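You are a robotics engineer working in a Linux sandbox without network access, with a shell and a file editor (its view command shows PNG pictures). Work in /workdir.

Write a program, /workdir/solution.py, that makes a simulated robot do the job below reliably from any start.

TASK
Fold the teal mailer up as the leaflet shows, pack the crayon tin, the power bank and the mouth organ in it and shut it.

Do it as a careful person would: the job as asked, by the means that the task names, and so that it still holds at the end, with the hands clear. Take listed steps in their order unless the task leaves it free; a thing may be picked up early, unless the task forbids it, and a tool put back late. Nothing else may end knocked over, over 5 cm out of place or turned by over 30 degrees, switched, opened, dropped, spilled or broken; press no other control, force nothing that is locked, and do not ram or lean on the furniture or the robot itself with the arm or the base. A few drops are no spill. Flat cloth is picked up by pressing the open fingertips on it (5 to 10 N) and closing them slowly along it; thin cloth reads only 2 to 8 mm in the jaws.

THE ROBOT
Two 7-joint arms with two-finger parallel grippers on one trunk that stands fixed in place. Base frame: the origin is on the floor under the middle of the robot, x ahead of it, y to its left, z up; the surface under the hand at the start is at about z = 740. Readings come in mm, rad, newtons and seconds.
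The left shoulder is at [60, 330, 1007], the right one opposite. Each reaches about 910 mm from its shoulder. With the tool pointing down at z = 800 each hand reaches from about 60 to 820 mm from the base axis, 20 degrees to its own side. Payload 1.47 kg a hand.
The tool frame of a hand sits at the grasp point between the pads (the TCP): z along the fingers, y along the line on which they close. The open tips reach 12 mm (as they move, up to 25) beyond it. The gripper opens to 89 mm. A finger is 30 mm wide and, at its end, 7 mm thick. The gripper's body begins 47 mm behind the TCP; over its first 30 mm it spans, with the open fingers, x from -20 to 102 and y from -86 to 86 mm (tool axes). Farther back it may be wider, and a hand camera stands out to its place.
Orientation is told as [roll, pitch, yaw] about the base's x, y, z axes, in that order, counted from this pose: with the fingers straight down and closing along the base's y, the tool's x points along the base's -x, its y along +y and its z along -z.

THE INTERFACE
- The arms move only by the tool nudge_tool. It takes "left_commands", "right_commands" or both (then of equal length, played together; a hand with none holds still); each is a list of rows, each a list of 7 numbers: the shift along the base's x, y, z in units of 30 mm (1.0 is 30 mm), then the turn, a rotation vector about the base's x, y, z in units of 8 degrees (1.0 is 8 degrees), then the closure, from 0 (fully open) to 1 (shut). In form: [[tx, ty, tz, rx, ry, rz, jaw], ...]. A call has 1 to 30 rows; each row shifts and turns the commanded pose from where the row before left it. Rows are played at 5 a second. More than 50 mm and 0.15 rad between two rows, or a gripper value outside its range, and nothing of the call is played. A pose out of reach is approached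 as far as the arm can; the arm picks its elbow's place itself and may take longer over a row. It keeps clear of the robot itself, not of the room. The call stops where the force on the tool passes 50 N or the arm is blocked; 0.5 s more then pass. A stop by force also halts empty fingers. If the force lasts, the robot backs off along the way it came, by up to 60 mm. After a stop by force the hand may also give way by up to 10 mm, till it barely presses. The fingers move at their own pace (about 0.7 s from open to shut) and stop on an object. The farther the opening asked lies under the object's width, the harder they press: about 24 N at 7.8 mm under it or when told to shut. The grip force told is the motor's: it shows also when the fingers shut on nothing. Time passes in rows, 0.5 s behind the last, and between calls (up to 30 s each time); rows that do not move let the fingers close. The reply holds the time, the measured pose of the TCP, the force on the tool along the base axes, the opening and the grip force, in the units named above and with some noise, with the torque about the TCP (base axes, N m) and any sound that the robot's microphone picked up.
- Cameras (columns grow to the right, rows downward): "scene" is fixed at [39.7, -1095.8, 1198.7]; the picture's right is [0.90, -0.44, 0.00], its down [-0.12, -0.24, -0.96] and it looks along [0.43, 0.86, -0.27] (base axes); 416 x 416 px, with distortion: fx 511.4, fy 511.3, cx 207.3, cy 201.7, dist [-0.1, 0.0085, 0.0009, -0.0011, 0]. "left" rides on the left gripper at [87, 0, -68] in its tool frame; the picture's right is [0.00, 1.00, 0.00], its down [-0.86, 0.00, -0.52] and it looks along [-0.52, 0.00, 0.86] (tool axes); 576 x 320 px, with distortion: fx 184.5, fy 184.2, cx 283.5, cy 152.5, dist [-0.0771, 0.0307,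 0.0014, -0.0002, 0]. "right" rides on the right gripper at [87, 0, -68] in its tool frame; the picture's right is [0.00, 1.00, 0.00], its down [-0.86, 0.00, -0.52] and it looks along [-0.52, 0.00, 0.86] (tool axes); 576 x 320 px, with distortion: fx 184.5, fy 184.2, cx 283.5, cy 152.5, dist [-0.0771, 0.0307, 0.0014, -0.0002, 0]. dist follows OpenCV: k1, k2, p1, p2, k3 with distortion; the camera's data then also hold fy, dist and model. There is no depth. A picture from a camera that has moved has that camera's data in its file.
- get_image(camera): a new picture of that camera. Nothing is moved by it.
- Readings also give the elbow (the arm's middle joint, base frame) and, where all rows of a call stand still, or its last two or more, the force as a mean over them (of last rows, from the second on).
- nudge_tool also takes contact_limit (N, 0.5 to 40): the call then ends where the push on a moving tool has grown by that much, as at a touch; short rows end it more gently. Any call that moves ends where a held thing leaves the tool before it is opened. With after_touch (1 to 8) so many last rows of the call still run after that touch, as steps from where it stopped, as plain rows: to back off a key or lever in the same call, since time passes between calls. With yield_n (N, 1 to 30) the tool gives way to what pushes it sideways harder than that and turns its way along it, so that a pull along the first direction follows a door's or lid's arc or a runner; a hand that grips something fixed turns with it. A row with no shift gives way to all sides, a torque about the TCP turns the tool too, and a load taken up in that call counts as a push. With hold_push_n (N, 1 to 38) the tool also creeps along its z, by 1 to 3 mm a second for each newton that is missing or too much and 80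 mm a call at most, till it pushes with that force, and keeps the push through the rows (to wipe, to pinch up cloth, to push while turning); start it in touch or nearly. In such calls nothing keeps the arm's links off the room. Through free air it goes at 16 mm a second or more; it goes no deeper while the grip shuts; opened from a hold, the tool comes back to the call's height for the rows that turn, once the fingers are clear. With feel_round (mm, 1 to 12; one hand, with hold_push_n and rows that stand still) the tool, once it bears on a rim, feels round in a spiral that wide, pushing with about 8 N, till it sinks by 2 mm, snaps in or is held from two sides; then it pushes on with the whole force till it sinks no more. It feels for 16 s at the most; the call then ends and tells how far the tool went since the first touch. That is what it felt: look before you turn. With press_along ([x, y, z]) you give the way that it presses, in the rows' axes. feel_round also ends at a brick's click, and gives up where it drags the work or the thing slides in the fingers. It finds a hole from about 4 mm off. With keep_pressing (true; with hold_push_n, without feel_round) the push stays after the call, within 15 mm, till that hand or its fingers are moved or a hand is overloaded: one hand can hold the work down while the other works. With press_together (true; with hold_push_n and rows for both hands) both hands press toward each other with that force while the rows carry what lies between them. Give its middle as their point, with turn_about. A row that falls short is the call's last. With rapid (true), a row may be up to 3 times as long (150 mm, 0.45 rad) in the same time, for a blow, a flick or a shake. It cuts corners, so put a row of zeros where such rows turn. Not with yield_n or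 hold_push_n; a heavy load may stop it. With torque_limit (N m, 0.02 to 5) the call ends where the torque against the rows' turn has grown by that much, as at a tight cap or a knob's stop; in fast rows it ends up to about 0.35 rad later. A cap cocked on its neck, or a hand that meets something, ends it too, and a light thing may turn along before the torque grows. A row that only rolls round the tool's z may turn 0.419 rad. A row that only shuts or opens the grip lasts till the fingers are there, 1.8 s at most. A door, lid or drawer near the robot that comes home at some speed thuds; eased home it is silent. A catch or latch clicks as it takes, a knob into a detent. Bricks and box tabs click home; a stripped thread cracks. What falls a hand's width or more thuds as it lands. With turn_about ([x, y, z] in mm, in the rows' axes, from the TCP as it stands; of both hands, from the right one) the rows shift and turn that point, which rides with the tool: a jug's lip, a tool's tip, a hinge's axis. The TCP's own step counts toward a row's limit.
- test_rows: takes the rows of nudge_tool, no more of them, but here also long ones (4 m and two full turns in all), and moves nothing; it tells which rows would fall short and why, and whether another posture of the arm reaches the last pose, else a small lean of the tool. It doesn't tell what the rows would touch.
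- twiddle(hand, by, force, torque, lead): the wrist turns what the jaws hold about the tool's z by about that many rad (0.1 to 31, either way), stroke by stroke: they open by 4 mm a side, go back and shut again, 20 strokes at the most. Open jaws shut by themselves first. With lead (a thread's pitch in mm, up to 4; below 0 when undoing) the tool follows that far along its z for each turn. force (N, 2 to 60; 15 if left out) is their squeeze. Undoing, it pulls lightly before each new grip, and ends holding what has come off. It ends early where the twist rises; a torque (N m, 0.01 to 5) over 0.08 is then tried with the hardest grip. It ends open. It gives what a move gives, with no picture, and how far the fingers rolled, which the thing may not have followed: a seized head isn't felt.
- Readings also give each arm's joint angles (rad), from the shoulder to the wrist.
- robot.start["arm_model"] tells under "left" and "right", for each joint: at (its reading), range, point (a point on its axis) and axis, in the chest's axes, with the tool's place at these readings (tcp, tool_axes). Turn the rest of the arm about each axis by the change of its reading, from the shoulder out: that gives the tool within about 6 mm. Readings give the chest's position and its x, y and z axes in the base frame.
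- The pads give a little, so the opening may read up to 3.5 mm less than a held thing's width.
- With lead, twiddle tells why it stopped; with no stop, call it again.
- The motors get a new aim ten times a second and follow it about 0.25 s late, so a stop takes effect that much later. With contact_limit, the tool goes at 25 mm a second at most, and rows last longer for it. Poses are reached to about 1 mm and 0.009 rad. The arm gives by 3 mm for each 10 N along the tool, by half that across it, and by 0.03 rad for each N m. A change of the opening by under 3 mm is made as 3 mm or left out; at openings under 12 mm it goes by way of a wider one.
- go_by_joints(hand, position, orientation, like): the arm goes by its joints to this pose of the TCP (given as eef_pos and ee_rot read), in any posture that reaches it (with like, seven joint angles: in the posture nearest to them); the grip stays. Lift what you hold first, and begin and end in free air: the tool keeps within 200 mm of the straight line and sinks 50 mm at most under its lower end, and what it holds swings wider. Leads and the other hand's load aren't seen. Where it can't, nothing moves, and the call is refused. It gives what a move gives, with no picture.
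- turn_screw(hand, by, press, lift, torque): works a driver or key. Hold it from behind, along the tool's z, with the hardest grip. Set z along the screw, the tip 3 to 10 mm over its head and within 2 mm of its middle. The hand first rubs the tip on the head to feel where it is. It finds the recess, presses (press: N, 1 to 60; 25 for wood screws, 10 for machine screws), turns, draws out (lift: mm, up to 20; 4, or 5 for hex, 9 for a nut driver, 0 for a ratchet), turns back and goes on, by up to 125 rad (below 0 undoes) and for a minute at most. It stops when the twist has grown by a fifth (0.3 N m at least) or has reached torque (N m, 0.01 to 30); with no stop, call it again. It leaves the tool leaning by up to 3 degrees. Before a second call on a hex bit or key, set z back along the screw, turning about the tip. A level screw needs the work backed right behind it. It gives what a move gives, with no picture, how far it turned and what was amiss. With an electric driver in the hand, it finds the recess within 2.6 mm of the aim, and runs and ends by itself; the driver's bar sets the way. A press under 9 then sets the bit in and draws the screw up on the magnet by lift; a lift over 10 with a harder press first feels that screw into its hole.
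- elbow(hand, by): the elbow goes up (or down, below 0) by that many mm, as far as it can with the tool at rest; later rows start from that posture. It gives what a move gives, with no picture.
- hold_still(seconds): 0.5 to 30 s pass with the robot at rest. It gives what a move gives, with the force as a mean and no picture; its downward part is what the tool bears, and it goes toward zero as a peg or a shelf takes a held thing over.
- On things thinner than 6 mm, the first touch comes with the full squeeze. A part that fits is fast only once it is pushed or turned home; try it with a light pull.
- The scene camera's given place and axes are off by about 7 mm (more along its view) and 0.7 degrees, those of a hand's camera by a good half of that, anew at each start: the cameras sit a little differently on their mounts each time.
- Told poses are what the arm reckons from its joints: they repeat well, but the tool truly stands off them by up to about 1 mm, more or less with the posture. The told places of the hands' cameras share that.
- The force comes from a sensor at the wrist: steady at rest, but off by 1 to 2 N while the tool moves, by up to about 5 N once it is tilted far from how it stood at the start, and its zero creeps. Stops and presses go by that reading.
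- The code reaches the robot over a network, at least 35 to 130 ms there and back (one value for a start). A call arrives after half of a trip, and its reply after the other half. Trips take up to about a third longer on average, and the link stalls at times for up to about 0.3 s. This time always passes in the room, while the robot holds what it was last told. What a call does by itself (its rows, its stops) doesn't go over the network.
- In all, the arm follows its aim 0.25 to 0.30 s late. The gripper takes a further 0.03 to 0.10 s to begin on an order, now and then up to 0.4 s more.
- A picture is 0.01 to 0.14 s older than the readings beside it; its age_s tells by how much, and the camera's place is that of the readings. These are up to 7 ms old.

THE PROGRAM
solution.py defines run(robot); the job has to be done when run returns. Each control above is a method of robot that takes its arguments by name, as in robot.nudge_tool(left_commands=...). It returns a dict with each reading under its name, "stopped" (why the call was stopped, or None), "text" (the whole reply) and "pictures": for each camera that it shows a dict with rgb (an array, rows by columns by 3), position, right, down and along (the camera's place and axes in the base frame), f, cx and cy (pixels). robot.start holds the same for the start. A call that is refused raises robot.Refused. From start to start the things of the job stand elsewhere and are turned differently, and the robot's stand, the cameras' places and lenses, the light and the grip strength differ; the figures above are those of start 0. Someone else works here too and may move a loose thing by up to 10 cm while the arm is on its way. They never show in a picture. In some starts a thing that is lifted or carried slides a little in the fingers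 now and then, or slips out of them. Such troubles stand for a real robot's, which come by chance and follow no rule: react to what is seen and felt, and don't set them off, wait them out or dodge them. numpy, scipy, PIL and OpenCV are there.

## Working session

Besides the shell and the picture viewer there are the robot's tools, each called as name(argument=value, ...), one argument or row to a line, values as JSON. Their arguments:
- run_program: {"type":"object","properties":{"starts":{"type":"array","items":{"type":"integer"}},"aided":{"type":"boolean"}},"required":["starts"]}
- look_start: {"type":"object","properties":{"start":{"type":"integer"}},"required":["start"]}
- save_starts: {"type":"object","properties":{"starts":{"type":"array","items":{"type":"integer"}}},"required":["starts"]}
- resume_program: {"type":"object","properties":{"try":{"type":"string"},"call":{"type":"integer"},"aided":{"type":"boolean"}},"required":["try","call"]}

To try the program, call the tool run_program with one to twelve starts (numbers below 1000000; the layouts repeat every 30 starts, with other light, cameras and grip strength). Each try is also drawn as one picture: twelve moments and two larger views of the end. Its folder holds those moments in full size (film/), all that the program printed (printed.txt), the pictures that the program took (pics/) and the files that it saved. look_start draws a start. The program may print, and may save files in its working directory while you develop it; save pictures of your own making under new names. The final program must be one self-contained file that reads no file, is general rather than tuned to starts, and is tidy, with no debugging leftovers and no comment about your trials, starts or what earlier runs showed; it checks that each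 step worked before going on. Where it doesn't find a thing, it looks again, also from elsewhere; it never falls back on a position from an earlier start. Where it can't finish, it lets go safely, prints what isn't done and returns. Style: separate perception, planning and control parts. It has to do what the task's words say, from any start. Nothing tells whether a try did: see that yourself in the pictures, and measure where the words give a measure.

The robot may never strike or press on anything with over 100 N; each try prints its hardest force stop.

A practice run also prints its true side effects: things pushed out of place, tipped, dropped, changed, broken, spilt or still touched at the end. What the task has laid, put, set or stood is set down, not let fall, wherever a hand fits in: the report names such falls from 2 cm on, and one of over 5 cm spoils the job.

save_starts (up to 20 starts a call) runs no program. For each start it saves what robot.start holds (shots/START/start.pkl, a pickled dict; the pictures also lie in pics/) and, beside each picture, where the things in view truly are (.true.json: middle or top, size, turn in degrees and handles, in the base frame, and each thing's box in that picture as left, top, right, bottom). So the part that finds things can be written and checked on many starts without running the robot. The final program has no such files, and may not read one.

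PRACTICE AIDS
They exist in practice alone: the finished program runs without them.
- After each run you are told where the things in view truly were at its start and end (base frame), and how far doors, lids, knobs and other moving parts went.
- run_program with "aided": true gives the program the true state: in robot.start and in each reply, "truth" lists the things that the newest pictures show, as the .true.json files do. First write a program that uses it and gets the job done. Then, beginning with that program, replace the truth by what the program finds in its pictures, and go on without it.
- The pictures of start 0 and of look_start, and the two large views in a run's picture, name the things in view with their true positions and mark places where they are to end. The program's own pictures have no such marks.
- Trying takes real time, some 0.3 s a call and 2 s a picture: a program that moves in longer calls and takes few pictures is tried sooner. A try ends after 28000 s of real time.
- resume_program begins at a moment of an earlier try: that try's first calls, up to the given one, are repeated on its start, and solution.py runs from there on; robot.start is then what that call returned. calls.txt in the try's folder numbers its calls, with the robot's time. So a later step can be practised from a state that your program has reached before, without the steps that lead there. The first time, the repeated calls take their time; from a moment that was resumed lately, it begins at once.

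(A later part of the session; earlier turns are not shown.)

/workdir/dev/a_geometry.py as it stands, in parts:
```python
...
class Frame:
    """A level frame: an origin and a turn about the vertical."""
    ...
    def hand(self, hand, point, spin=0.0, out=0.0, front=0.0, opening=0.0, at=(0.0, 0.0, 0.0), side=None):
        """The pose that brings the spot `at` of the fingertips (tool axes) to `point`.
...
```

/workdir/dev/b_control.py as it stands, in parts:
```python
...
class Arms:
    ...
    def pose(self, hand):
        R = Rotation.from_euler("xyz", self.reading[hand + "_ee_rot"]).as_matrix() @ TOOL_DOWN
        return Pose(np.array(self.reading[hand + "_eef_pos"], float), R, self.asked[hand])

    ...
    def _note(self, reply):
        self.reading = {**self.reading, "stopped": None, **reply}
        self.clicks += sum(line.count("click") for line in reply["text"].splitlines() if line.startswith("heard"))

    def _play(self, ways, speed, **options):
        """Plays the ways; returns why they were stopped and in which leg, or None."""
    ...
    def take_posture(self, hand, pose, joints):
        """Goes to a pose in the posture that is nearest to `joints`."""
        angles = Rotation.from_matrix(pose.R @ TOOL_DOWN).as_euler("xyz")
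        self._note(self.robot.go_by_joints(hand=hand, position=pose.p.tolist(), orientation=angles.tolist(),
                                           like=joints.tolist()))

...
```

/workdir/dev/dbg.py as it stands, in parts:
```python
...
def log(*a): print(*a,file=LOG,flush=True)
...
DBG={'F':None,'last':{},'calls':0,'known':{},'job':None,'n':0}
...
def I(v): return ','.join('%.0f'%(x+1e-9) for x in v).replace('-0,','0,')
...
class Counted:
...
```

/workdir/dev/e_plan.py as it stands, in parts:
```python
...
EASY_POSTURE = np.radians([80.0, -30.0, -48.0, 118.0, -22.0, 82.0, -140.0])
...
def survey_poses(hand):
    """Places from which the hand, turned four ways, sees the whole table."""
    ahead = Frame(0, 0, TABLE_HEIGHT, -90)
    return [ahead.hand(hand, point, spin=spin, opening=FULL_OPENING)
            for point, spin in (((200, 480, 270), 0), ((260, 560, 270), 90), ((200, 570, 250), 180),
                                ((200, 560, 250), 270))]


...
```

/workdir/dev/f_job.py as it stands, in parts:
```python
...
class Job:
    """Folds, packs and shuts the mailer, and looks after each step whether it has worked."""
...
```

run_program(
  starts=[14,22,9,29],
  aided=true,
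)

```text
start 14: the program ran to its end; ended at 310 s after 137 calls; force stops 0; side effects: none; picture: runs/034_start14/film.png
truly, at the start (base frame, mm): teal mailer middle [439.0, 1.0, 741.0], turned -110.0 degrees; crayon tin middle [649.0, -248.0, 748.0], turned -6.0 degrees; teal mailer inside top [443.0, 0.0, 743.0], turned -110.0 degrees; power bank middle [496.0, -311.0, 748.0], turned 132.0 degrees; mouth organ middle [455.0, 364.0, 749.0], turned 91.0 degrees; teal mailer left outer wall middle [483.0, 119.0, 741.0], turned to -0.0 degrees (shut 90.0, open 0.0); teal mailer left front ear middle [397.0, 139.0, 741.0], turned to -0.0 degrees (shut 90.0, open 0.0); teal mailer left wall top middle [495.0, 153.0, 741.0], turned to 0.0 degrees (shut 90.0, open 0.0); teal mailer left inner wall middle [507.0, 186.0, 741.0], turned to 0.0 degrees (shut 90.0, open 0.0); teal mailer left back ear middle [561.0, 79.0, 741.0], turned to 0.0 degrees (shut 90.0, open 0.0); teal mailer front wall middle [356.0, 32.0, 741.0], turned to 0.0 degrees (shut 90.0, open 0.0); teal mailer back wall middle [523.0, -30.0, 741.0], turned to -0.0 degrees (shut 90.0, open 0.0); teal mailer left lid wing middle [641.0, 39.0, 741.0], turned to 0.0 degrees (shut 90.0, open 0.0); teal mailer right wall top middle [383.0, -151.0, 741.0], turned to 0.0 degrees (shut 90.0, open 0.0); teal mailer right inner wall middle [371.0, -184.0, 741.0], turned to 0.0 degrees (shut 90.0, open 0.0); teal mailer right back ear middle [481.0, -137.0, 741.0], turned to 0.0 degrees (shut 90.0, open 0.0)
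truly, at the end (base frame, mm): teal mailer middle [364.0, -2.0, 741.0], turned -86.0 degrees; crayon tin middle [613.0, -412.0, 748.0], turned -6.0 degrees; teal mailer inside top [368.0, -2.0, 743.0], turned -86.0 degrees; power bank middle [475.0, -410.0, 748.0], turned 132.0 degrees; mouth organ middle [461.0, 408.0, 749.0], turned 91.0 degrees; teal mailer left lid wing middle [451.0, 110.0, 849.0], turned to 0.0 degrees (shut 90.0, open 0.0); teal mailer right lid wing middle [465.0, -101.0, 849.0], turned to 1.3 degrees (shut 90.0, open 0.0); teal mailer tuck flap middle [512.0, 8.0, 913.0], turned to -0.0 degrees (shut 90.0, open 0.0); teal mailer lid middle [458.0, 5.0, 849.0], turned to -38.2 degrees (shut 90.0, open 0.0); teal mailer left back ear middle [429.0, 113.0, 772.0], turned to -36.9 degrees (shut 90.0, open 0.0); teal mailer right back ear middle [444.0, -107.0, 772.0], turned to -36.9 degrees (shut 90.0, open 0.0); teal mailer back wall middle [422.0, 2.0, 774.0], turned to 88.2 degrees (shut 90.0, open 0.0); teal mailer right outer wall middle [373.0, -128.0, 742.0], turned to 0.0 degrees (shut 90.0, open 0.0); teal mailer right wall top middle [375.0, -163.0, 742.0], turned to -0.0 degrees (shut 90.0, open 0.0); teal mailer left outer wall middle [356.0, 124.0, 742.0], turned to 0.0 degrees (shut 90.0, open 0.0); teal mailer left wall top middle [353.0, 160.0, 742.0], turned to -0.0 degrees (shut 90.0, open 0.0)
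truly, parts that move: teal mailer left outer wall turns from 90 (shut) to 0 (open) degrees: -0 at the start, -0.1 to 1.4 on the way, 0 at the end; teal mailer left front ear turns from 90 (shut) to 0 (open) degrees: -0 at the start, -0 to 1.8 on the way, 1.3 at the end; teal mailer left wall top turns from 90 (shut) to 0 (open) degrees: 0 at the start, 0 to 0 on the way, -0 at the end; teal mailer left inner wall turns from 90 (shut) to 0 (open) degrees: 0 at the start, 0 to 0 on the way, 0 at the end; teal mailer left back ear turns from 90 (shut) to 0 (open) degrees: 0 at the start, -65.5 to 0 on the way, -36.9 at the end; teal mailer front wall turns from 90 (shut) to 0 (open) degrees: 0 at the start, -10.1 to 6 on the way, 1.3 at the end; teal mailer back wall turns from 90 (shut) to 0 (open) degrees: -0 at the start, -1.9 to 157.1 on the way, 88.2 at the end; teal mailer left lid wing turns from 90 (shut) to 0 (open) degrees: 0 at the start, 0 to 0 on the way, 0 at the end
While trying to fold the front wall up: the left hand fell short
While trying to fold the front wall up: the left hand fell short
While trying to fold the front wall up: the left hand fell short
While trying to fold the front wall up: the left hand fell short
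Stopped: could not fold the front wall up. Not done: fold the front wall up; fold the right front ear in; fold the right back ear in; fold the left front ear in; fold the left back ear in; roll the right side wall over and lock it; roll the left side wall over and lock it; push the box onto the table; pack the crayon tin; pack the power bank; pack the mouth organ; fold the tuck flap; fold the wings; shut the lid.

start 22: the program ran to its end; ended at 720 s after 324 calls; force stops 4, the hardest at 54 N; side effects: none; picture: runs/034_start22/film.png
truly, at the start (base frame, mm): teal mailer middle [562.0, -19.0, 741.0], turned -76.0 degrees; crayon tin middle [576.0, -363.0, 748.0], turned -116.0 degrees; teal mailer inside top [566.0, -18.0, 743.0], turned -76.0 degrees; power bank middle [728.0, -293.0, 748.0], turned 149.0 degrees; mouth organ middle [713.0, 315.0, 749.0], turned -168.0 degrees; teal mailer right front ear middle [504.0, -151.0, 741.0], turned to -0.0 degrees (shut 90.0, open 0.0); teal mailer front wall middle [476.0, -40.0, 741.0], turned to 0.0 degrees (shut 90.0, open 0.0); teal mailer right outer wall middle [591.0, -141.0, 741.0], turned to -0.0 degrees (shut 90.0, open 0.0); teal mailer right wall top middle [600.0, -176.0, 741.0], turned to 0.0 degrees (shut 90.0, open 0.0); teal mailer left front ear middle [449.0, 72.0, 741.0], turned to -0.0 degrees (shut 90.0, open 0.0); teal mailer right inner wall middle [608.0, -210.0, 741.0], turned to 0.0 degrees (shut 90.0, open 0.0); teal mailer left wall top middle [524.0, 139.0, 741.0], turned to 0.0 degrees (shut 90.0, open 0.0); teal mailer left outer wall middle [532.0, 104.0, 741.0], turned to -0.0 degrees (shut 90.0, open 0.0); teal mailer left inner wall middle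 [515.0, 173.0, 741.0], turned to 0.0 degrees (shut 90.0, open 0.0); teal mailer right back ear middle [674.0, -110.0, 741.0], turned to 0.0 degrees (shut 90.0, open 0.0); teal mailer left back ear middle [620.0, 114.0, 741.0], turned to 0.0 degrees (shut 90.0, open 0.0)
truly, at the end (base frame, mm): teal mailer middle [457.0, -3.0, 741.0], turned -93.0 degrees; crayon tin middle [570.0, -409.0, 748.0], turned -116.0 degrees; teal mailer inside top [461.0, -4.0, 743.0], turned -93.0 degrees; power bank middle [688.0, -484.0, 748.0], turned 149.0 degrees; mouth organ middle [688.0, 410.0, 749.0], turned -168.0 degrees; teal mailer right lid wing middle [549.0, -115.0, 846.0], turned to 1.0 degrees (shut 90.0, open 0.0); teal mailer left lid wing middle [561.0, 97.0, 846.0], turned to 0.0 degrees (shut 90.0, open 0.0); teal mailer tuck flap middle [614.0, -12.0, 905.0], turned to -0.0 degrees (shut 90.0, open 0.0); teal mailer right inner wall middle [451.0, -117.0, 807.0], turned to 64.1 degrees (shut 90.0, open 0.0); teal mailer lid middle [555.0, -9.0, 845.0], turned to -42.5 degrees (shut 90.0, open 0.0); teal mailer right wall top middle [449.0, -145.0, 789.0], turned to 44.6 degrees (shut 90.0, open 0.0); teal mailer left back ear middle [495.0, 85.0, 774.0], turned to 89.7 degrees (shut 90.0, open 0.0); teal mailer right back ear middle [485.0, -98.0, 774.0], turned to 83.4 degrees (shut 90.0, open 0.0); teal mailer left front ear middle [431.0, 88.0, 773.0], turned to 89.9 degrees (shut 90.0, open 0.0); teal mailer right outer wall middle [451.0, -121.0, 763.0], turned to 42.0 degrees (shut 90.0, open 0.0); teal mailer right front ear middle [421.0, -91.0, 773.0], turned to 90.7 degrees (shut 90.0, open 0.0)
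truly, parts that move: teal mailer right front ear turns from 90 (shut) to 0 (open) degrees: -0 at the start, -47.4 to 152.6 on the way, 90.7 at the end; teal mailer front wall turns from 90 (shut) to 0 (open) degrees: 0 at the start, -5.6 to 151.7 on the way, 89.6 at the end; teal mailer right outer wall turns from 90 (shut) to 0 (open) degrees: -0 at the start, -0 to 90.4 on the way, 42 at the end; teal mailer right wall top turns from 90 (shut) to 0 (open) degrees: 0 at the start, 0 to 80 on the way, 44.6 at the end; teal mailer left front ear turns from 90 (shut) to 0 (open) degrees: -0 at the start, -47.4 to 151.4 on the way, 89.9 at the end; teal mailer right inner wall turns from 90 (shut) to 0 (open) degrees: 0 at the start, 0 to 112.1 on the way, 64.1 at the end; teal mailer left wall top turns from 90 (shut) to 0 (open) degrees: 0 at the start, 0 to 0 on the way, 0 at the end; teal mailer left outer wall turns from 90 (shut) to 0 (open) degrees: -0 at the start, -0 to 1.5 on the way, 0 at the end
While trying to fold the left front ear in: stopped in row 4 (left hand): the force on the tool passed its limit at 50 N (the readings are from after the stop); the commanded pose is now the measured one
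While trying to roll the right side wall over and lock it: stopped in row 4 (right hand): the force on the tool passed its limit at 51 N (the readings are from after the stop); the commanded pose is now the measured one
While trying to roll the right side wall over and lock it: stopped in row 2 (right hand): the force on the tool passed its limit at 54 N (the readings are from after the stop); the commanded pose is now the measured one
While trying to roll the right side wall over and lock it: stopped in row 4 (right hand): the force on the tool passed its limit at 50 N (the readings are from after the stop); the commanded pose is now the measured one
Stopped: could not roll the right side wall over and lock it. Not done: roll the right side wall over and lock it; roll the left side wall over and lock it; push the box onto the table; pack the crayon tin; pack the power bank; pack the mouth organ; fold the tuck flap; fold the wings; shut the lid.

start 9: the program ran to its end; ended at 96 s after 48 calls; force stops 0; side effects: none; picture: runs/034_start9/film.png
truly, at the start (base frame, mm): teal mailer middle [701.0, -32.0, 741.0], turned 96.0 degrees; crayon tin middle [690.0, -369.0, 748.0], turned 28.0 degrees; teal mailer inside top [697.0, -32.0, 743.0], turned 96.0 degrees; power bank middle [544.0, -265.0, 748.0], turned 19.0 degrees; mouth organ middle [611.0, 270.0, 749.0], turned 118.0 degrees; teal mailer right lid wing middle [514.0, 55.0, 741.0], turned to 0.0 degrees (shut 90.0, open 0.0); teal mailer right back ear middle [601.0, 74.0, 741.0], turned to 0.0 degrees (shut 90.0, open 0.0); teal mailer tuck flap middle [442.0, -59.0, 741.0], turned to -0.0 degrees (shut 90.0, open 0.0); teal mailer lid middle [525.0, -50.0, 741.0],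 turned to -0.0 degrees (shut 90.0, open 0.0); teal mailer back wall middle [612.0, -41.0, 741.0], turned to -0.0 degrees (shut 90.0, open 0.0); teal mailer left lid wing middle [536.0, -155.0, 741.0], turned to 0.0 degrees (shut 90.0, open 0.0); teal mailer right wall top middle [684.0, 129.0, 741.0], turned to 0.0 degrees (shut 90.0, open 0.0); teal mailer right inner wall middle [680.0, 164.0, 741.0], turned to 0.0 degrees (shut 90.0, open 0.0); teal mailer right outer wall middle [688.0, 94.0, 741.0], turned to -0.0 degrees (shut 90.0, open 0.0); teal mailer left back ear middle [625.0, -155.0, 741.0], turned to 0.0 degrees (shut 90.0, open 0.0); teal mailer right front ear middle [776.0, 92.0, 741.0], turned to -0.0 degrees (shut 90.0, open 0.0)
truly, at the end (base frame, mm): teal mailer middle [631.0, -37.0, 742.0], turned 125.0 degrees; crayon tin middle [690.0, -369.0, 748.0], turned 28.0 degrees; teal mailer inside top [627.0, -40.0, 743.0], turned 125.0 degrees; power bank middle [548.0, -411.0, 748.0], turned 19.0 degrees; mouth organ middle [609.0, 411.0, 749.0], turned 118.0 degrees; teal mailer right lid wing middle [425.0, -51.0, 742.0], turned to -0.0 degrees (shut 90.0, open 0.0); teal mailer right back ear middle [493.0, 7.0, 742.0], turned to 0.0 degrees (shut 90.0, open 0.0); teal mailer lid middle [486.0, -138.0, 742.0], turned to -0.0 degrees (shut 90.0, open 0.0); teal mailer tuck flap middle [417.0, -186.0, 741.0], turned to 0.0 degrees (shut 90.0, open 0.0); teal mailer back wall middle [557.0, -88.0, 742.0], turned to 0.0 degrees (shut 90.0, open 0.0); teal mailer right wall top middle [538.0, 96.0, 742.0], turned to 0.0 degrees (shut 90.0, open 0.0); teal mailer right outer wall middle [559.0, 66.0, 742.0], turned to -0.0 degrees (shut 90.0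, open 0.0); teal mailer right inner wall middle [518.0, 125.0, 742.0], turned to 0.0 degrees (shut 90.0, open 0.0); teal mailer left lid wing middle [546.0, -225.0, 742.0], turned to 0.0 degrees (shut 90.0, open 0.0); teal mailer left back ear middle [624.0, -182.0, 742.0], turned to 0.0 degrees (shut 90.0, open 0.0); teal mailer right front ear middle [637.0, 107.0, 742.0], turned to -0.0 degrees (shut 90.0, open 0.0)
truly, parts that move: teal mailer right lid wing turns from 90 (shut) to 0 (open) degrees: 0 at the start, 0 to 0 on the way, -0 at the end; teal mailer right back ear turns from 90 (shut) to 0 (open) degrees: 0 at the start, 0 to 0 on the way, 0 at the end; teal mailer tuck flap turns from 90 (shut) to 0 (open) degrees: -0 at the start, -0 to -0 on the way, 0 at the end; teal mailer lid turns from 90 (shut) to 0 (open) degrees: -0 at the start, -0 to -0 on the way, -0 at the end; teal mailer back wall turns from 90 (shut) to 0 (open) degrees: -0 at the start, -0 to -0 on the way, 0 at the end; teal mailer left lid wing turns from 90 (shut) to 0 (open) degrees: 0 at the start, 0 to 0 on the way, 0 at the end; teal mailer right wall top turns from 90 (shut) to 0 (open) degrees: 0 at the start, 0 to 0 on the way, 0 at the end; teal mailer right inner wall turns from 90 (shut) to 0 (open) degrees: 0 at the start, 0 to 0 on the way, 0 at the end
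While trying to lay the blank out at the table's edge: the left hand fell short
While taking the left hand away: the left hand fell short
While taking the left hand away: the left hand fell short
While taking the right hand away: the right hand fell short
Stopped: the left hand fell short. Not done: lay the blank out at the table's edge; fold the back wall up; fold the front wall up; fold the right front ear in; fold the right back ear in; fold the left front ear in; fold the left back ear in; roll the right side wall over and lock it; roll the left side wall over and lock it; push the box onto the table; pack the crayon tin; pack the power bank; pack the mouth organ; fold the tuck flap; fold the wings; shut the lid.

start 29: the program ran to its end; ended at 831 s after 369 calls; force stops 0; side effects: none; picture: runs/034_start29/film.png
truly, at the start (base frame, mm): teal mailer middle [581.0, -155.0, 741.0], turned 149.0 degrees; crayon tin middle [408.0, -481.0, 748.0], turned -127.0 degrees; teal mailer inside top [579.0, -158.0, 743.0], turned 149.0 degrees; power bank middle [687.0, -375.0, 748.0], turned 54.0 degrees; mouth organ middle [439.0, 176.0, 749.0], turned -179.0 degrees; teal mailer tuck flap middle [446.0, -377.0, 741.0], turned to -0.0 degrees (shut 90.0, open 0.0); teal mailer lid middle [490.0, -306.0, 741.0], turned to -0.0 degrees (shut 90.0, open 0.0); teal mailer right front ear middle [528.0, -20.0, 741.0], turned to -0.0 degrees (shut 90.0, open 0.0); teal mailer right inner wall middle [413.0, -53.0, 741.0], turned to 0.0 degrees (shut 90.0, open 0.0); teal mailer right wall top middle [443.0, -71.0, 741.0], turned to 0.0 degrees (shut 90.0, open 0.0); teal mailer right outer wall middle [473.0, -90.0, 741.0], turned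 to -0.0 degrees (shut 90.0, open 0.0); teal mailer right lid wing middle [399.0, -251.0, 741.0], turned to 0.0 degrees (shut 90.0, open 0.0); teal mailer left lid wing middle [580.0, -361.0, 741.0], turned to 0.0 degrees (shut 90.0, open 0.0); teal mailer back wall middle [535.0, -231.0, 741.0], turned to -0.0 degrees (shut 90.0, open 0.0); teal mailer right back ear middle [437.0, -170.0, 741.0], turned to 0.0 degrees (shut 90.0, open 0.0); teal mailer front wall middle [627.0, -79.0, 741.0], turned to 0.0 degrees (shut 90.0, open 0.0)
truly, at the end (base frame, mm): teal mailer right wall top middle [478.0, -59.0, 806.0], turned to 91.6 degrees (shut 90.0, open 0.0); teal mailer left wall top middle [478.0, 121.0, 807.0], turned to 89.8 degrees (shut 90.0, open 0.0); teal mailer right lid wing middle [479.0, -51.0, 781.0], turned to 91.3 degrees (shut 90.0, open 0.0); teal mailer left lid wing middle [478.0, 112.0, 781.0], turned to 92.9 degrees (shut 90.0, open 0.0); teal mailer right outer wall middle [478.0, -63.0, 774.0], turned to 89.6 degrees (shut 90.0, open 0.0); teal mailer left outer wall middle [478.0, 124.0, 774.0], turned to 89.6 degrees (shut 90.0, open 0.0); teal mailer right inner wall middle [478.0, -56.0, 774.0], turned to 87.8 degrees (shut 90.0, open 0.0); teal mailer left inner wall middle [478.0, 117.0, 775.0], turned to 89.6 degrees (shut 90.0, open 0.0); teal mailer lid middle [478.0, 31.0, 805.0], turned to 90.2 degrees (shut 90.0, open 0.0); teal mailer back wall middle [534.0, 31.0, 774.0], turned to 91.2 degrees (shut 90.0, open 0.0); teal mailer front wall middle [421.0, 31.0, 774.0], turned to 89.2 degrees (shut 90.0, open 0.0); leaflet middle [933.0, -191.0, 873.0], turned -93.0 degrees
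truly, parts that move: teal mailer tuck flap turns from 90 (shut) to 0 (open) degrees: -0 at the start, -1.1 to 140.5 on the way, 89.4 at the end; teal mailer lid turns from 90 (shut) to 0 (open) degrees: -0 at the start, -75.7 to 90.3 on the way, 90.2 at the end; teal mailer right front ear turns from 90 (shut) to 0 (open) degrees: -0 at the start, -48.6 to 151.6 on the way, 89.5 at the end; teal mailer right inner wall turns from 90 (shut) to 0 (open) degrees: 0 at the start, -0.1 to 108.6 on the way, 87.8 at the end; teal mailer right wall top turns from 90 (shut) to 0 (open) degrees: 0 at the start, -0.2 to 92.2 on the way, 91.6 at the end; teal mailer right outer wall turns from 90 (shut) to 0 (open) degrees: -0 at the start, -0 to 90.4 on the way, 89.6 at the end; teal mailer right lid wing turns from 90 (shut) to 0 (open) degrees: 0 at the start, -22.4 to 153.2 on the way, 91.3 at the end; teal mailer left lid wing turns from 90 (shut) to 0 (open) degrees: 0 at the start, 0 to 161.6 on the way, 92.9 at the end
```

```bash
cd /workdir; cat lg; grep -h -E "SEE|TABLE" runs/034_start29/log.txt | tr '\n' '|'; echo; grep -h "====" runs/034_start29/log.txt | cut -c1-200; echo; echo S9; tail -14 runs/034_start9/log.txt | cut -c1-220; echo S14; grep -A8 "==== .*front wall" runs/034_start14/log.txt | cut -c1-220
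```

```text
#!/bin/bash
cat $(ls -d /workdir/runs/* | tail -${1:-1} | head -1)/log.txt
TABLE 336.2 -90.30 foot 500 3,2,1 1,-4,1|SEE crayon tin 0,0,0 1.25 0.24|SEE power bank -1,1,-1 1.46 0.26|SEE mouth organ -2,0,0 0.50 0.36|SEE mouth organ 0,0,-0 0.53 0.36|SEE -0.8,0.4,-0.3|SEE -0.6,1.0,-0.4|SEE 0.5,0.7,-0.3|SEE 1.0,0.3,-0.1|SEE 1.4,0.1,-0.5|SEE 1.2,-0.2,-0.5 b=90(88) Lid=-38(-37) LbE=-38(-37) RbE=-36(-37)|SEE 0.4,0.3,0.0 f=93(91) LfE=-25(-26) RfE=-26(-26)|SEE 0.1,0.9,0.0 f=87(86) RfE=93(90)|SEE 0.9,0.1,0.1 b=84(83) Lid=-38(-37) RbE=89(89)|SEE 0.9,0.4,-0.1 f=88(87) LfE=94(91)|SEE -0.2,0.1,-0.2 b=84(83) Lid=-38(-38) LbE=87(91)|SEE 0.8,1.0,-0.5|SEE 1.3,-0.2,-0.3 Lid=-33(-39) Ro=87(90)|SEE 0.7,-2.2,-0.2 Lid=-32(-40) Lo=89(90)|SEE 0.8,-1.7,-0.4 Lid=-34(-42)|SEE crayon tin 0,0,-0 1.27 0.30|SEE 0.9,-2.2,-0.3|SEE power bank 1,0,-0 1.48 0.27|SEE 0.7,-2.2,-0.3|SEE mouth organ 1,0,-0 0.59 0.38|SEE 0.6,-2.4,-0.5|SEE 0.4,-1.9,-0.0 Lid=-24(-36) Tk=78(84) RWg=3(-0)|SEE 0.6,-3.1,0.1 Lid=-29(-38) Tk=83(84) LWg=95(93) RWg=94(91)|SEE 0.7,-4.0,-0.0 Lid=124(90) Tk=90(89)|
==== #14 lay the blank out at the table's edge 
==== #69 fold the back wall up 
==== #94 fold the front wall up bW=88 LbE=-37 Lid=-37 RbE=-37
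==== #115 fold the right front ear in bW=88 fW=91 LbE=-37 LfE=-26 Lid=-37 RbE=-37 RfE=-26
==== #130 fold the right back ear in bW=88 fW=86 LbE=-37 LfE=-26 Lid=-37 RbE=-37 RfE=90
==== #147 fold the left front ear in bW=83 fW=86 LbE=-37 LfE=-26 Lid=-37 RbE=89 RfE=90
==== #162 fold the left back ear in bW=82 fW=87 LbE=-37 LfE=91 Lid=-38 RbE=89 RfE=90
==== #179 roll the right side wall over and lock it bW=83 fW=87 LbE=91 LfE=91 Lid=-38 RbE=89 RfE=90
==== #219 roll the left side wall over and lock it bW=88 fW=88 LbE=91 LfE=91 Lid=-39 RbE=90 RfE=90 RiW=88 RoW=90 RWt=92
==== #251 push the box onto the table bW=89 fW=89 LbE=90 LfE=90 LiW=90 LoW=90 LWt=90 Lid=-40 RbE=90 RfE=90 RiW=88 RoW=90 RWt=92
==== #260 pack the crayon tin bW=89 fW=90 LbE=90 LfE=90 LiW=90 LoW=90 LWt=90 Lid=-42 RbE=90 RfE=90 RiW=88 RoW=90 RWt=92
==== #277 pack the power bank bW=90 fW=90 LbE=90 LfE=90 LiW=90 LoW=90 LWt=90 Lid=-42 RbE=90 RfE=90 RiW=88 RoW=90 RWt=92
==== #294 pack the mouth organ bW=90 fW=90 LbE=90 LfE=90 LiW=90 LoW=90 LWt=90 Lid=-42 RbE=90 RfE=90 RiW=88 RoW=90 RWt=92
==== #310 fold the tuck flap bW=90 fW=90 LbE=90 LfE=90 LiW=90 LoW=90 LWt=90 Lid=-42 RbE=90 RfE=90 RiW=88 RoW=90 RWt=92
==== #327 fold the wings bW=91 fW=90 LbE=90 LfE=90 LiW=90 LoW=90 LWt=90 Lid=-36 RbE=90 RfE=90 RiW=88 RoW=90 RWt=92 Tk=84
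==== #344 shut the lid bW=90 fW=90 LbE=90 LfE=90 LiW=90 LWg=93 LoW=90 LWt=90 Lid=-38 RbE=90 RfE=90 RiW=88 RWg=91 RoW=90 RWt=92 Tk=84

S9
#33 60s set_down:1177 l(449,43,4) o37 
#34 61s set_down:1179 l(449,43,94) o37 
#35 67s look:1112 l(130,55,240) r(-127,83,241) 
SEE -0.9,0.5,-0.1
#38 75s swing:1241 l(165,190,59) r(-145,42,61) M(1,-1,1)y0 t0 
#41 76s swing:1242 r(-146,42,8) l(164,189,8) 
#42 77s swing:1243 r(-147,41,3) F(-1,1,4) l(164,188,1) M(1,-1,2)y0 t0 
#43 83s swing:1244 r(-147,41,3) F(-1,0,5) l(37,322,0) M(3,70,2)y29 t0 
#44 84s let_go:1074 l(37,322,-1) o12 
#45 88s let_go:1074 r(-147,41,170) o12 
#46 90s look:1112 l(37,321,145) o12 r(-147,41,203) o12 
#47 92s let_go:1074 l(37,322,152) o24 
#48 96s let_go:1074 r(-146,43,330) o24 
END 
S14
==== #93 fold the front wall up bW=88 LbE=-37 Lid=-38 RbE=-37
#95 198s fold_front_w:1326 l(-109,-21,201) r(131,-101,199) J171,51,-140,149,31,77,-172 M(-1,0,1)y0 t0 
#98 200s fold_front_w:1327 l(-58,20,83) r(97,-127,73) 
#99 203s let_go:1074 l(-58,20,253) o12 
#100 207s let_go:1074 r(96,-154,237) o12 
#102 216s look:1112 l(-128,69,241) r(129,48,241) 
SEE 0.1,1.1,-0.3 f=5(1) b=90(88) Lid=-40(-38) Tk=0(-0) LfE=-0(1) LbE=-36(-37) LWg=0(0) Lo=4(0) Lt=-6(-0) Li=0(0) RfE=0(0) RbE=-35(-37) RWg=2(1) Ro=4(0) Rt=-4(-0) Ri=-2(0)
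#106 229s fold_front_w:1326 l(-110,-19,198) r(130,-101,199) J167,54,-137,148,34,79,-174 M(0,-1,1)y0 t0 
#109 231s fold_front_w:1327 l(-59,19,83) r(96,-128,71) 
```

```bash
cd /workdir; grep -n -B4 -A1 "STOP" runs/034_start22/log.txt | cut -c1-200 | head -40; grep -h "====" runs/034_start22/log.txt | cut -c1-200
```

```text
13-#18 31s pick:touc r(338,-68,8) o72 
14-#19 33s pick:1156 r(338,-68,5) o50 
15-#20 34s pick:1158 r(338,-68,28) o50 tin(575,-363,771)y-116 t0 
16-#21 35s clear_space:1192 r(382,-84,28) o50 tin(570,-409,771)y-116 t0 
17:#22 37s set_down:touc r(382,-84,5) o50 tin(570,-409,748)y-116 t0  STOP stopped in row 6 (right hand): the force on the tool changed by as muc
18-#23 38s set_down:1177 r(382,-84,6) o60 
--
23-#28 48s pick:touc r(308,98,8) o67 
24-#29 50s pick:1156 r(308,98,5) o45 
25-#30 51s pick:1158 r(308,98,28) o45 bank(728,-293,772)y149 t0 
26-#31 53s clear_space:1192 r(483,15,28) o45 bank(688,-483,771)y149 t0 
27:#32 55s set_down:touc r(483,15,5) o45 bank(688,-484,748)y149 t0  STOP stopped in row 6 (right hand): the force on the tool changed by as muc
28-#33 56s set_down:1177 r(483,15,6) o55 
--
33-#38 66s pick:touc l(-287,227,6) o49 
34-#39 68s pick:1156 l(-287,227,4) o27 
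35-#40 69s pick:1158 l(-287,226,28) o27 organ(712,314,773)y-168 t0 
36-#41 71s clear_space:1192 l(-387,226,28) o27 organ(688,411,773)y-168 t0 
37:#42 72s set_down:touc l(-388,225,4) o27 organ(688,411,749)y-168 t0  STOP stopped in row 6 (left hand): the force on the tool changed by as much
38-#43 74s set_down:1177 l(-387,225,5) o37 
--
116-#144 330s fold_front_e:1343 l(-104,-93,87) r(41,3,86) 
117-#147 331s fold_front_e:1344 r(41,3,13) 
118-#148 332s fold_front_e:1344 r(41,4,8) F(1,-1,4) 
119-#150 335s fold_front_e:hold r(41,4,7) F(-1,1,24) M(0,0,1)y0 t0 
120:#151 336s fold_front_e:1345 l(-105,-94,9) M(1,0,1)y0 t0 fW=84 STOP stopped in row 4 (left hand): the force on the tool passed its limit a
121-#152 340s let_go:1074 l(-105,-94,179) o12 
--
192-#241 535s roll_side_wa:1392 r(78,-7,69) F(1,0,6) o36 RbE=93 RiW=73 RoW=54 RWt=45
193-#242 538s roll_side_wa:1393 r(77,-5,31) F(2,-1,24) o41 RbE=95 RfE=85 RiW=61 RWt=57
194-#243 540s roll_side_wa:1395 r(85,-5,28) F(8,0,37) o41 bW=86 RbE=83 RiW=53 RoW=48 RWt=65
195-#244 541s roll_side_wa:1395 r(85,-5,28) F(3,5,43) o41 RWt=67
196:#245 542s roll_side_wa:1395 r(86,-4,29) F(2,-2,6) o32 M(0,1,1)y0 t0 RiW=67 RoW=43 RWt=54 STOP stopped in row 4 (right hand): the force on the tool passed its limit 
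197-#246 546s let_go:1074 l(-59,7,186) o12 M(-1,1,1)y0 t0 
--
212-#265 597s roll_side_wa:1393 r(81,-5,30) F(6,0,22) o42 RbE=102 RfE=101 RiW=61 RWt=58
213-#266 598s roll_side_wa:1395 r(84,-5,28) F(9,1,34) o40 RbE=90 RfE=87 RiW=38 RoW=49 RWt=79
214-#267 599s roll_side_wa:1395 r(85,-5,28) F(5,5,41) o40 RbE=86 RfE=84
215-#268 601s roll_side_wa:1395 r(86,-5,27) F(2,8,47) o40 M(2,0,1)y0 t0 RbE=84 RiW=44 RoW=47 RWt=74
216:#269 602s roll_side_wa:1396 r(86,-5,29) F(1,-1,5) o35 M(2,2,1)y0 t0 RiW=67 RWt=54 STOP stopped in row 2 (right hand): the force on the tool passed its limit 
==== #14 lay the blank out at the table's edge 
==== #66 fold the back wall up 
==== #91 fold the front wall up bW=90 LbE=-42 Lid=-38 RbE=-42
==== #112 fold the right front ear in bW=89 fW=91 LbE=-42 LfE=-25 Lid=-38 RbE=-42 RfE=-25
==== #127 fold the right back ear in bW=88 fW=82 LbE=-42 LfE=-25 Lid=-39 RbE=-42 RfE=91
==== #143 fold the left front ear in bW=84 fW=82 LbE=-42 LfE=-25 Lid=-39 RbE=90 RfE=91
==== #171 fold the left back ear in bW=84 fW=87 LbE=-42 LfE=90 Lid=-40 RbE=90 RfE=91
==== #187 roll the right side wall over and lock it bW=82 fW=87 LbE=90 LfE=90 Lid=-40 RbE=90 RfE=91
```

```bash
cd /workdir; sed -n '/==== #187/,/#243/p' runs/034_start22/log.txt | cut -c1-170; echo; sed -n '/==== #179/,/==== #219/p' runs/034_start29/log.txt | tail -22 | cut -c1-170
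```

```text
==== #187 roll the right side wall over and lock it bW=82 fW=87 LbE=90 LfE=90 Lid=-40 RbE=90 RfE=91
#188 434s slide_to:1260 l(-199,77,9) r(201,77,8) M(0,-2,1)y-0 t0 
#191 435s slide_to:1261 l(-200,76,1) r(200,76,1) 
#192 438s slide_to:1262 l(-199,9,0) r(200,1,1) F(0,2,2) M(-1,-64,1)y-1 t0 
#193 439s slide_to:1264 l(-200,13,60) r(201,6,60) 
#194 443s look:1112 l(-131,58,241) r(129,58,240) M(0,-1,1)y-0 t0 Lid=-41
SEE -0.3,2.0,-0.1
#197 448s roll_side_wa:1380 l(-41,4,87) r(200,-46,55) M(0,-2,1)y0 t0 
#200 450s roll_side_wa:1381 l(-40,3,13) 
#201 451s roll_side_wa:1381 l(-41,3,7) 
#203 454s roll_side_wa:hold l(-40,4,7) F(0,0,23) M(1,-1,1)y0 t0 
#204 456s roll_side_wa:1382 r(179,-47,-6) 
#205 458s roll_side_wa:1383 r(167,-46,62) RiW=8 RoW=18 RWt=9
#206 462s roll_side_wa:1384 r(21,-47,132) RiW=14 RoW=90 RWt=27
#207 466s roll_side_wa:wait 
#208 469s roll_side_wa:1387 r(257,-47,97) RiW=1 RWt=12
#209 471s roll_side_wa:1391 r(206,-9,54) o36 RoW=48
#210 476s roll_side_wa:1392 r(79,-8,68) F(1,1,3) o36 RiW=32 RoW=90 RWt=68
#211 478s roll_side_wa:1393 r(79,-8,21) o36 RiW=79 RWt=72
#212 480s roll_side_wa:1395 r(84,-8,21) o25 RiW=90
#214 484s roll_side_wa:1395 r(90,-7,22) F(5,2,-1) o12 RiW=108 RWt=68
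#215 485s roll_side_wa:1395 r(90,-7,22) F(5,2,-1) o12 
#216 487s roll_side_wa:1396 r(91,-7,22) F(8,2,-0) o10 RiW=112
#217 489s roll_side_wa:1397 r(91,-8,23) o40 RiW=99 RoW=89 RWt=62
#218 490s roll_side_wa:1398 r(87,-9,94) o40 RbE=88 RiW=64 RoW=52 RWt=40
#219 492s press_wall_t:1409 r(87,-2,76) RiW=70 RWt=43
#220 493s press_wall_t:1412 r(86,-2,71) F(0,-1,6) RbE=90 RiW=73
#221 494s press_wall_t:1412 r(84,-2,70) F(-1,-4,15) RbE=93 RoW=54
#222 496s press_wall_t:1412 r(83,-2,70) F(-3,-7,29) RbE=96 RiW=78 RWt=40
#223 497s press_wall_t:1413 r(96,-2,97) bW=84 RbE=82 RiW=64 RoW=48
#224 498s roll_side_wa:1400 l(-41,2,97) M(0,-1,1)y0 t0 
#225 503s look:1112 l(-130,59,239) r(130,59,239) 
SEE -0.1,-0.2,-0.4 Lid=-39(-41) Ro=48(48)
#228 508s roll_side_wa:1380 l(-42,3,87) r(199,-47,54) M(0,0,1)y0 t0 
#231 509s roll_side_wa:1381 l(-41,3,13) 
#232 510s roll_side_wa:1381 l(-41,4,7) F(-1,0,4) 
#234 513s roll_side_wa:hold l(-41,4,7) F(0,-1,24) 
#235 515s roll_side_wa:1382 r(178,-46,-5) 
#236 518s roll_side_wa:1383 r(166,-46,62) RbE=84 RoW=52
#237 522s roll_side_wa:1384 r(22,-46,132) 
#238 526s roll_side_wa:wait 
#239 529s roll_side_wa:1387 r(257,-46,98) 
#240 531s roll_side_wa:1391 r(206,-8,53) o36 
#241 535s roll_side_wa:1392 r(78,-7,69) F(1,0,6) o36 RbE=93 RiW=73 RoW=54 RWt=45
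#242 538s roll_side_wa:1393 r(77,-5,31) F(2,-1,24) o41 RbE=95 RfE=85 RiW=61 RWt=57
#243 540s roll_side_wa:1395 r(85,-5,28) F(8,0,37) o41 bW=86 RbE=83 RiW=53 RoW=48 RWt=65

#198 458s roll_side_wa:1383 r(167,-47,62) RiW=8 RoW=17 RWt=8
#199 463s roll_side_wa:1384 r(21,-46,132) RiW=14 RoW=90 RWt=25
#200 466s roll_side_wa:wait 
#201 470s roll_side_wa:1387 r(257,-47,98) RiW=1
#202 471s roll_side_wa:1391 r(206,-9,54) o36 RoW=49 RWt=11
#203 476s roll_side_wa:1392 r(79,-7,68) F(0,0,3) o36 RiW=20 RoW=90 RWt=75
#204 479s roll_side_wa:1393 r(79,-9,21) o36 RiW=66 RWt=88
#205 480s roll_side_wa:1395 r(83,-7,21) o24 RiW=74
#206 482s roll_side_wa:1395 r(87,-8,22) F(-4,2,0) o16 RiW=98 RWt=74
#207 483s roll_side_wa:1395 r(87,-8,23) F(-7,3,0) o15 RiW=101
#208 485s roll_side_wa:1396 r(89,-8,23) F(-7,1,2) o9 RiW=109 RWt=72
#209 488s roll_side_wa:1397 r(89,-8,24) o40 RiW=107
#210 490s roll_side_wa:1398 r(95,-9,93) o40 
#211 491s press_wall_t:1409 r(86,-1,76) 
#212 492s press_wall_t:1412 r(87,-2,70) F(-1,0,3) RiW=102 RWt=78
#213 493s press_wall_t:1412 r(86,-2,69) F(0,-3,11) bW=88 RiW=99 RWt=80 SOUND heard: click, click
#214 495s press_wall_t:1412 r(86,-2,68) F(0,-7,22) RiW=88 RWt=92
#215 496s press_wall_t:1413 r(90,-2,100) 
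#216 497s roll_side_wa:1400 l(-42,2,96) M(-2,-2,1)y0 t0 
#217 502s look:1112 l(-129,59,240) r(131,59,240) 
SEE 1.3,-0.2,-0.3 Lid=-33(-39) Ro=87(90)
==== #219 roll the left side wall over and lock it bW=88 fW=88 LbE=91 LfE=91 Lid=-39 RbE=90 RfE=90 RiW=88 RoW=90 RWt=92
```

```bash
cd /workdir
cat > dev/x1.py <<'EOF'
def run(robot):
    J=DBG['job']=Job(Counted(robot)); a=J.arms; F=Frame(0,0,740,-90); h='left'
    def show(t): log(t,'J',I(np.degrees(a.reading[h+'_joint angles'])),'E',I(a.reading[h+'_elbow']),'P',I(a.pose(h).p))
    def go(x,y,z,spin,out=0):
        a._play({h:[F.hand(h,(y,x,z),spin=spin,out=out)]},250); show('go %d %d %d s%d o%d'%(x,y,z,spin,out))
    a._play({'right':[F.hand('right',(450,400,300),spin=0)]},300)
    for like in (EASY_POSTURE,np.radians([15,0,0,118,0,70,-160])):
        a.take_posture(h,survey_poses(h)[0],like); show('posture')
        go(480,200,270,0); go(480,200,270,0)
        for x,y,z,s,o in [(560,260,270,90,0),(570,200,250,180,0),(560,200,250,270,0),(700,150,100,270,0),(630,130,240,270,15),(430,130,240,270,15),(300,60,150,0,0),(430,130,240,270,15),(430,130,240,270,15),(700,100,100,180,0),(430,130,240,270,15)]: go(x,y,z,s,o)
        a._note(J.arms.robot.elbow(hand=h,by=300)); show('elbow up'); log(a.reading['text'][:200])
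        go(430,130,240,270,15)
EOF
./mk dev/x1.py
```

```text
(no output)
```

run_program(
  starts=[14],
  aided=true,
)

```text
start 14: the program crashed; ended at 0 s after 1 calls; force stops 0; side effects: none; picture: runs/035_start14/film.png
truly, at the start (base frame, mm): teal mailer middle [439.0, 1.0, 741.0], turned -110.0 degrees; crayon tin middle [649.0, -248.0, 748.0], turned -6.0 degrees; teal mailer inside top [443.0, 0.0, 743.0], turned -110.0 degrees; power bank middle [496.0, -311.0, 748.0], turned 132.0 degrees; mouth organ middle [455.0, 364.0, 749.0], turned 91.0 degrees; teal mailer left outer wall middle [483.0, 119.0, 741.0], turned to -0.0 degrees (shut 90.0, open 0.0); teal mailer left front ear middle [397.0, 139.0, 741.0], turned to -0.0 degrees (shut 90.0, open 0.0); teal mailer left wall top middle [495.0, 153.0, 741.0], turned to 0.0 degrees (shut 90.0, open 0.0); teal mailer left inner wall middle [507.0, 186.0, 741.0], turned to 0.0 degrees (shut 90.0, open 0.0); teal mailer left back ear middle [561.0, 79.0, 741.0], turned to 0.0 degrees (shut 90.0, open 0.0); teal mailer front wall middle [356.0, 32.0, 741.0], turned to 0.0 degrees (shut 90.0, open 0.0); teal mailer back wall middle [523.0, -30.0, 741.0], turned to -0.0 degrees (shut 90.0, open 0.0); teal mailer left lid wing middle [641.0, 39.0, 741.0], turned to 0.0 degrees (shut 90.0, open 0.0); teal mailer right wall top middle [383.0, -151.0, 741.0], turned to 0.0 degrees (shut 90.0, open 0.0); teal mailer right inner wall middle [371.0, -184.0, 741.0], turned to 0.0 degrees (shut 90.0, open 0.0); teal mailer right back ear middle [481.0, -137.0, 741.0], turned to 0.0 degrees (shut 90.0, open 0.0)
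truly, at the end (base frame, mm): teal mailer middle [439.0, 1.0, 741.0], turned -110.0 degrees; crayon tin middle [649.0, -248.0, 748.0], turned -6.0 degrees; teal mailer inside top [443.0, 0.0, 743.0], turned -110.0 degrees; power bank middle [496.0, -311.0, 748.0], turned 132.0 degrees; mouth organ middle [455.0, 364.0, 749.0], turned 91.0 degrees; teal mailer left outer wall middle [483.0, 119.0, 741.0], turned to -0.0 degrees (shut 90.0, open 0.0); teal mailer left front ear middle [397.0, 139.0, 741.0], turned to -0.0 degrees (shut 90.0, open 0.0); teal mailer left wall top middle [495.0, 153.0, 741.0], turned to 0.0 degrees (shut 90.0, open 0.0); teal mailer left inner wall middle [507.0, 186.0, 741.0], turned to 0.0 degrees (shut 90.0, open 0.0); teal mailer left back ear middle [561.0, 79.0, 741.0], turned to 0.0 degrees (shut 90.0, open 0.0); teal mailer front wall middle [356.0, 32.0, 741.0], turned to 0.0 degrees (shut 90.0, open 0.0); teal mailer back wall middle [523.0, -30.0, 741.0], turned to -0.0 degrees (shut 90.0, open 0.0); teal mailer left lid wing middle [641.0, 39.0, 741.0], turned to 0.0 degrees (shut 90.0, open 0.0); teal mailer right wall top middle [383.0, -151.0, 741.0], turned to 0.0 degrees (shut 90.0, open 0.0); teal mailer right inner wall middle [371.0, -184.0, 741.0], turned to 0.0 degrees (shut 90.0, open 0.0); teal mailer right back ear middle [481.0, -137.0, 741.0], turned to 0.0 degrees (shut 90.0, open 0.0)
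truly, parts that move: teal mailer left outer wall turns from 90 (shut) to 0 (open) degrees: -0 at the start, -0 to -0 on the way, -0 at the end; teal mailer left front ear turns from 90 (shut) to 0 (open) degrees: -0 at the start, -0 to -0 on the way, -0 at the end; teal mailer left wall top turns from 90 (shut) to 0 (open) degrees: 0 at the start, 0 to 0 on the way, 0 at the end; teal mailer left inner wall turns from 90 (shut) to 0 (open) degrees: 0 at the start, 0 to 0 on the way, 0 at the end; teal mailer left back ear turns from 90 (shut) to 0 (open) degrees: 0 at the start, 0 to 0 on the way, 0 at the end; teal mailer front wall turns from 90 (shut) to 0 (open) degrees: 0 at the start, 0 to 0 on the way, 0 at the end; teal mailer back wall turns from 90 (shut) to 0 (open) degrees: -0 at the start, -0 to -0 on the way, -0 at the end; teal mailer left lid wing turns from 90 (shut) to 0 (open) degrees: 0 at the start, 0 to 0 on the way, 0 at the end
Traceback (most recent call last):
  File "solution.py", line 1583, in run
    a._play({'right':[F.hand('right',(450,400,300),spin=0)]},300)
    ~~~~~~~^^^^^^^^^^^^^^^^^^^^^^^^^^^^^^^^^^^^^^^^^^^^^^^^^^^^^^
  File "solution.py", line 208, in _play
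    self._note(self.robot.nudge_tool(**commands, **options))
               ~~~~~~~~~~~~~~~~~~~~~^^^^^^^^^^^^^^^^^^^^^^^
  File "solution.py", line 1558, in g
    DBG['calls']+=1; r=f(**kw)
                       ~^^^^^^
Refused: row 1 steps farther than a row can; nothing moved
```

```bash
cd /workdir; ./lg | cut -c1-200
```

```text
(no output)
```

```bash
cd /workdir; sed -i 's/spin=0)\]},300)/spin=0)]},200)/; s/out=out)\]},250)/out=out)]},220)/' dev/x1.py; ./mk dev/x1.py; wc -l dev/[a-f]_*.py
```

```text
  132 dev/a_geometry.py
  147 dev/b_control.py
   83 dev/c_model.py
  347 dev/d_eyes.py
  285 dev/e_plan.py
  496 dev/f_job.py
 1490 total
```

run_program(
  starts=[14],
  aided=true,
)

```text
start 14: the program ran to its end; ended at 96 s after 37 calls; force stops 0; side effects: none; picture: runs/036_start14/film.png
truly, at the start (base frame, mm): teal mailer middle [439.0, 1.0, 741.0], turned -110.0 degrees; crayon tin middle [649.0, -248.0, 748.0], turned -6.0 degrees; teal mailer inside top [443.0, 0.0, 743.0], turned -110.0 degrees; power bank middle [496.0, -311.0, 748.0], turned 132.0 degrees; mouth organ middle [455.0, 364.0, 749.0], turned 91.0 degrees; teal mailer left outer wall middle [483.0, 119.0, 741.0], turned to -0.0 degrees (shut 90.0, open 0.0); teal mailer left front ear middle [397.0, 139.0, 741.0], turned to -0.0 degrees (shut 90.0, open 0.0); teal mailer left wall top middle [495.0, 153.0, 741.0], turned to 0.0 degrees (shut 90.0, open 0.0); teal mailer left inner wall middle [507.0, 186.0, 741.0], turned to 0.0 degrees (shut 90.0, open 0.0); teal mailer left back ear middle [561.0, 79.0, 741.0], turned to 0.0 degrees (shut 90.0, open 0.0); teal mailer front wall middle [356.0, 32.0, 741.0], turned to 0.0 degrees (shut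 90.0, open 0.0); teal mailer back wall middle [523.0, -30.0, 741.0], turned to -0.0 degrees (shut 90.0, open 0.0); teal mailer left lid wing middle [641.0, 39.0, 741.0], turned to 0.0 degrees (shut 90.0, open 0.0); teal mailer right wall top middle [383.0, -151.0, 741.0], turned to 0.0 degrees (shut 90.0, open 0.0); teal mailer right inner wall middle [371.0, -184.0, 741.0], turned to 0.0 degrees (shut 90.0, open 0.0); teal mailer right back ear middle [481.0, -137.0, 741.0], turned to 0.0 degrees (shut 90.0, open 0.0)
truly, at the end (base frame, mm): teal mailer middle [439.0, 1.0, 741.0], turned -110.0 degrees; crayon tin middle [649.0, -248.0, 748.0], turned -6.0 degrees; teal mailer inside top [443.0, 0.0, 743.0], turned -110.0 degrees; power bank middle [496.0, -311.0, 748.0], turned 132.0 degrees; mouth organ middle [455.0, 364.0, 749.0], turned 91.0 degrees; teal mailer left front ear middle [397.0, 139.0, 741.0], turned to -0.0 degrees (shut 90.0, open 0.0); teal mailer left outer wall middle [483.0, 119.0, 741.0], turned to -0.0 degrees (shut 90.0, open 0.0); teal mailer left wall top middle [495.0, 153.0, 741.0], turned to 0.0 degrees (shut 90.0, open 0.0); teal mailer left inner wall middle [507.0, 186.0, 741.0], turned to 0.0 degrees (shut 90.0, open 0.0); teal mailer front wall middle [356.0, 32.0, 741.0], turned to 0.0 degrees (shut 90.0, open 0.0); teal mailer left back ear middle [561.0, 79.0, 741.0], turned to 0.0 degrees (shut 90.0, open 0.0); teal mailer back wall middle [523.0, -30.0, 741.0], turned to -0.0 degrees (shut 90.0, open 0.0); teal mailer left lid wing middle [641.0, 39.0, 741.0], turned to 0.0 degrees (shut 90.0, open 0.0); teal mailer right front ear middle [317.0, -77.0, 741.0], turned to -0.0 degrees (shut 90.0, open 0.0); teal mailer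 right outer wall middle [395.0, -117.0, 741.0], turned to -0.0 degrees (shut 90.0, open 0.0); teal mailer lid middle [605.0, -60.0, 741.0], turned to -0.0 degrees (shut 90.0, open 0.0)
truly, parts that move: teal mailer left outer wall turns from 90 (shut) to 0 (open) degrees: -0 at the start, -0 to -0 on the way, -0 at the end; teal mailer left front ear turns from 90 (shut) to 0 (open) degrees: -0 at the start, -0 to -0 on the way, -0 at the end; teal mailer left wall top turns from 90 (shut) to 0 (open) degrees: 0 at the start, 0 to 0 on the way, 0 at the end; teal mailer left inner wall turns from 90 (shut) to 0 (open) degrees: 0 at the start, 0 to 0 on the way, 0 at the end; teal mailer left back ear turns from 90 (shut) to 0 (open) degrees: 0 at the start, 0 to 0 on the way, 0 at the end; teal mailer front wall turns from 90 (shut) to 0 (open) degrees: 0 at the start, 0 to 0 on the way, 0 at the end; teal mailer back wall turns from 90 (shut) to 0 (open) degrees: -0 at the start, -0 to -0 on the way, -0 at the end; teal mailer left lid wing turns from 90 (shut) to 0 (open) degrees: 0 at the start, 0 to 0 on the way, 0 at the end
```

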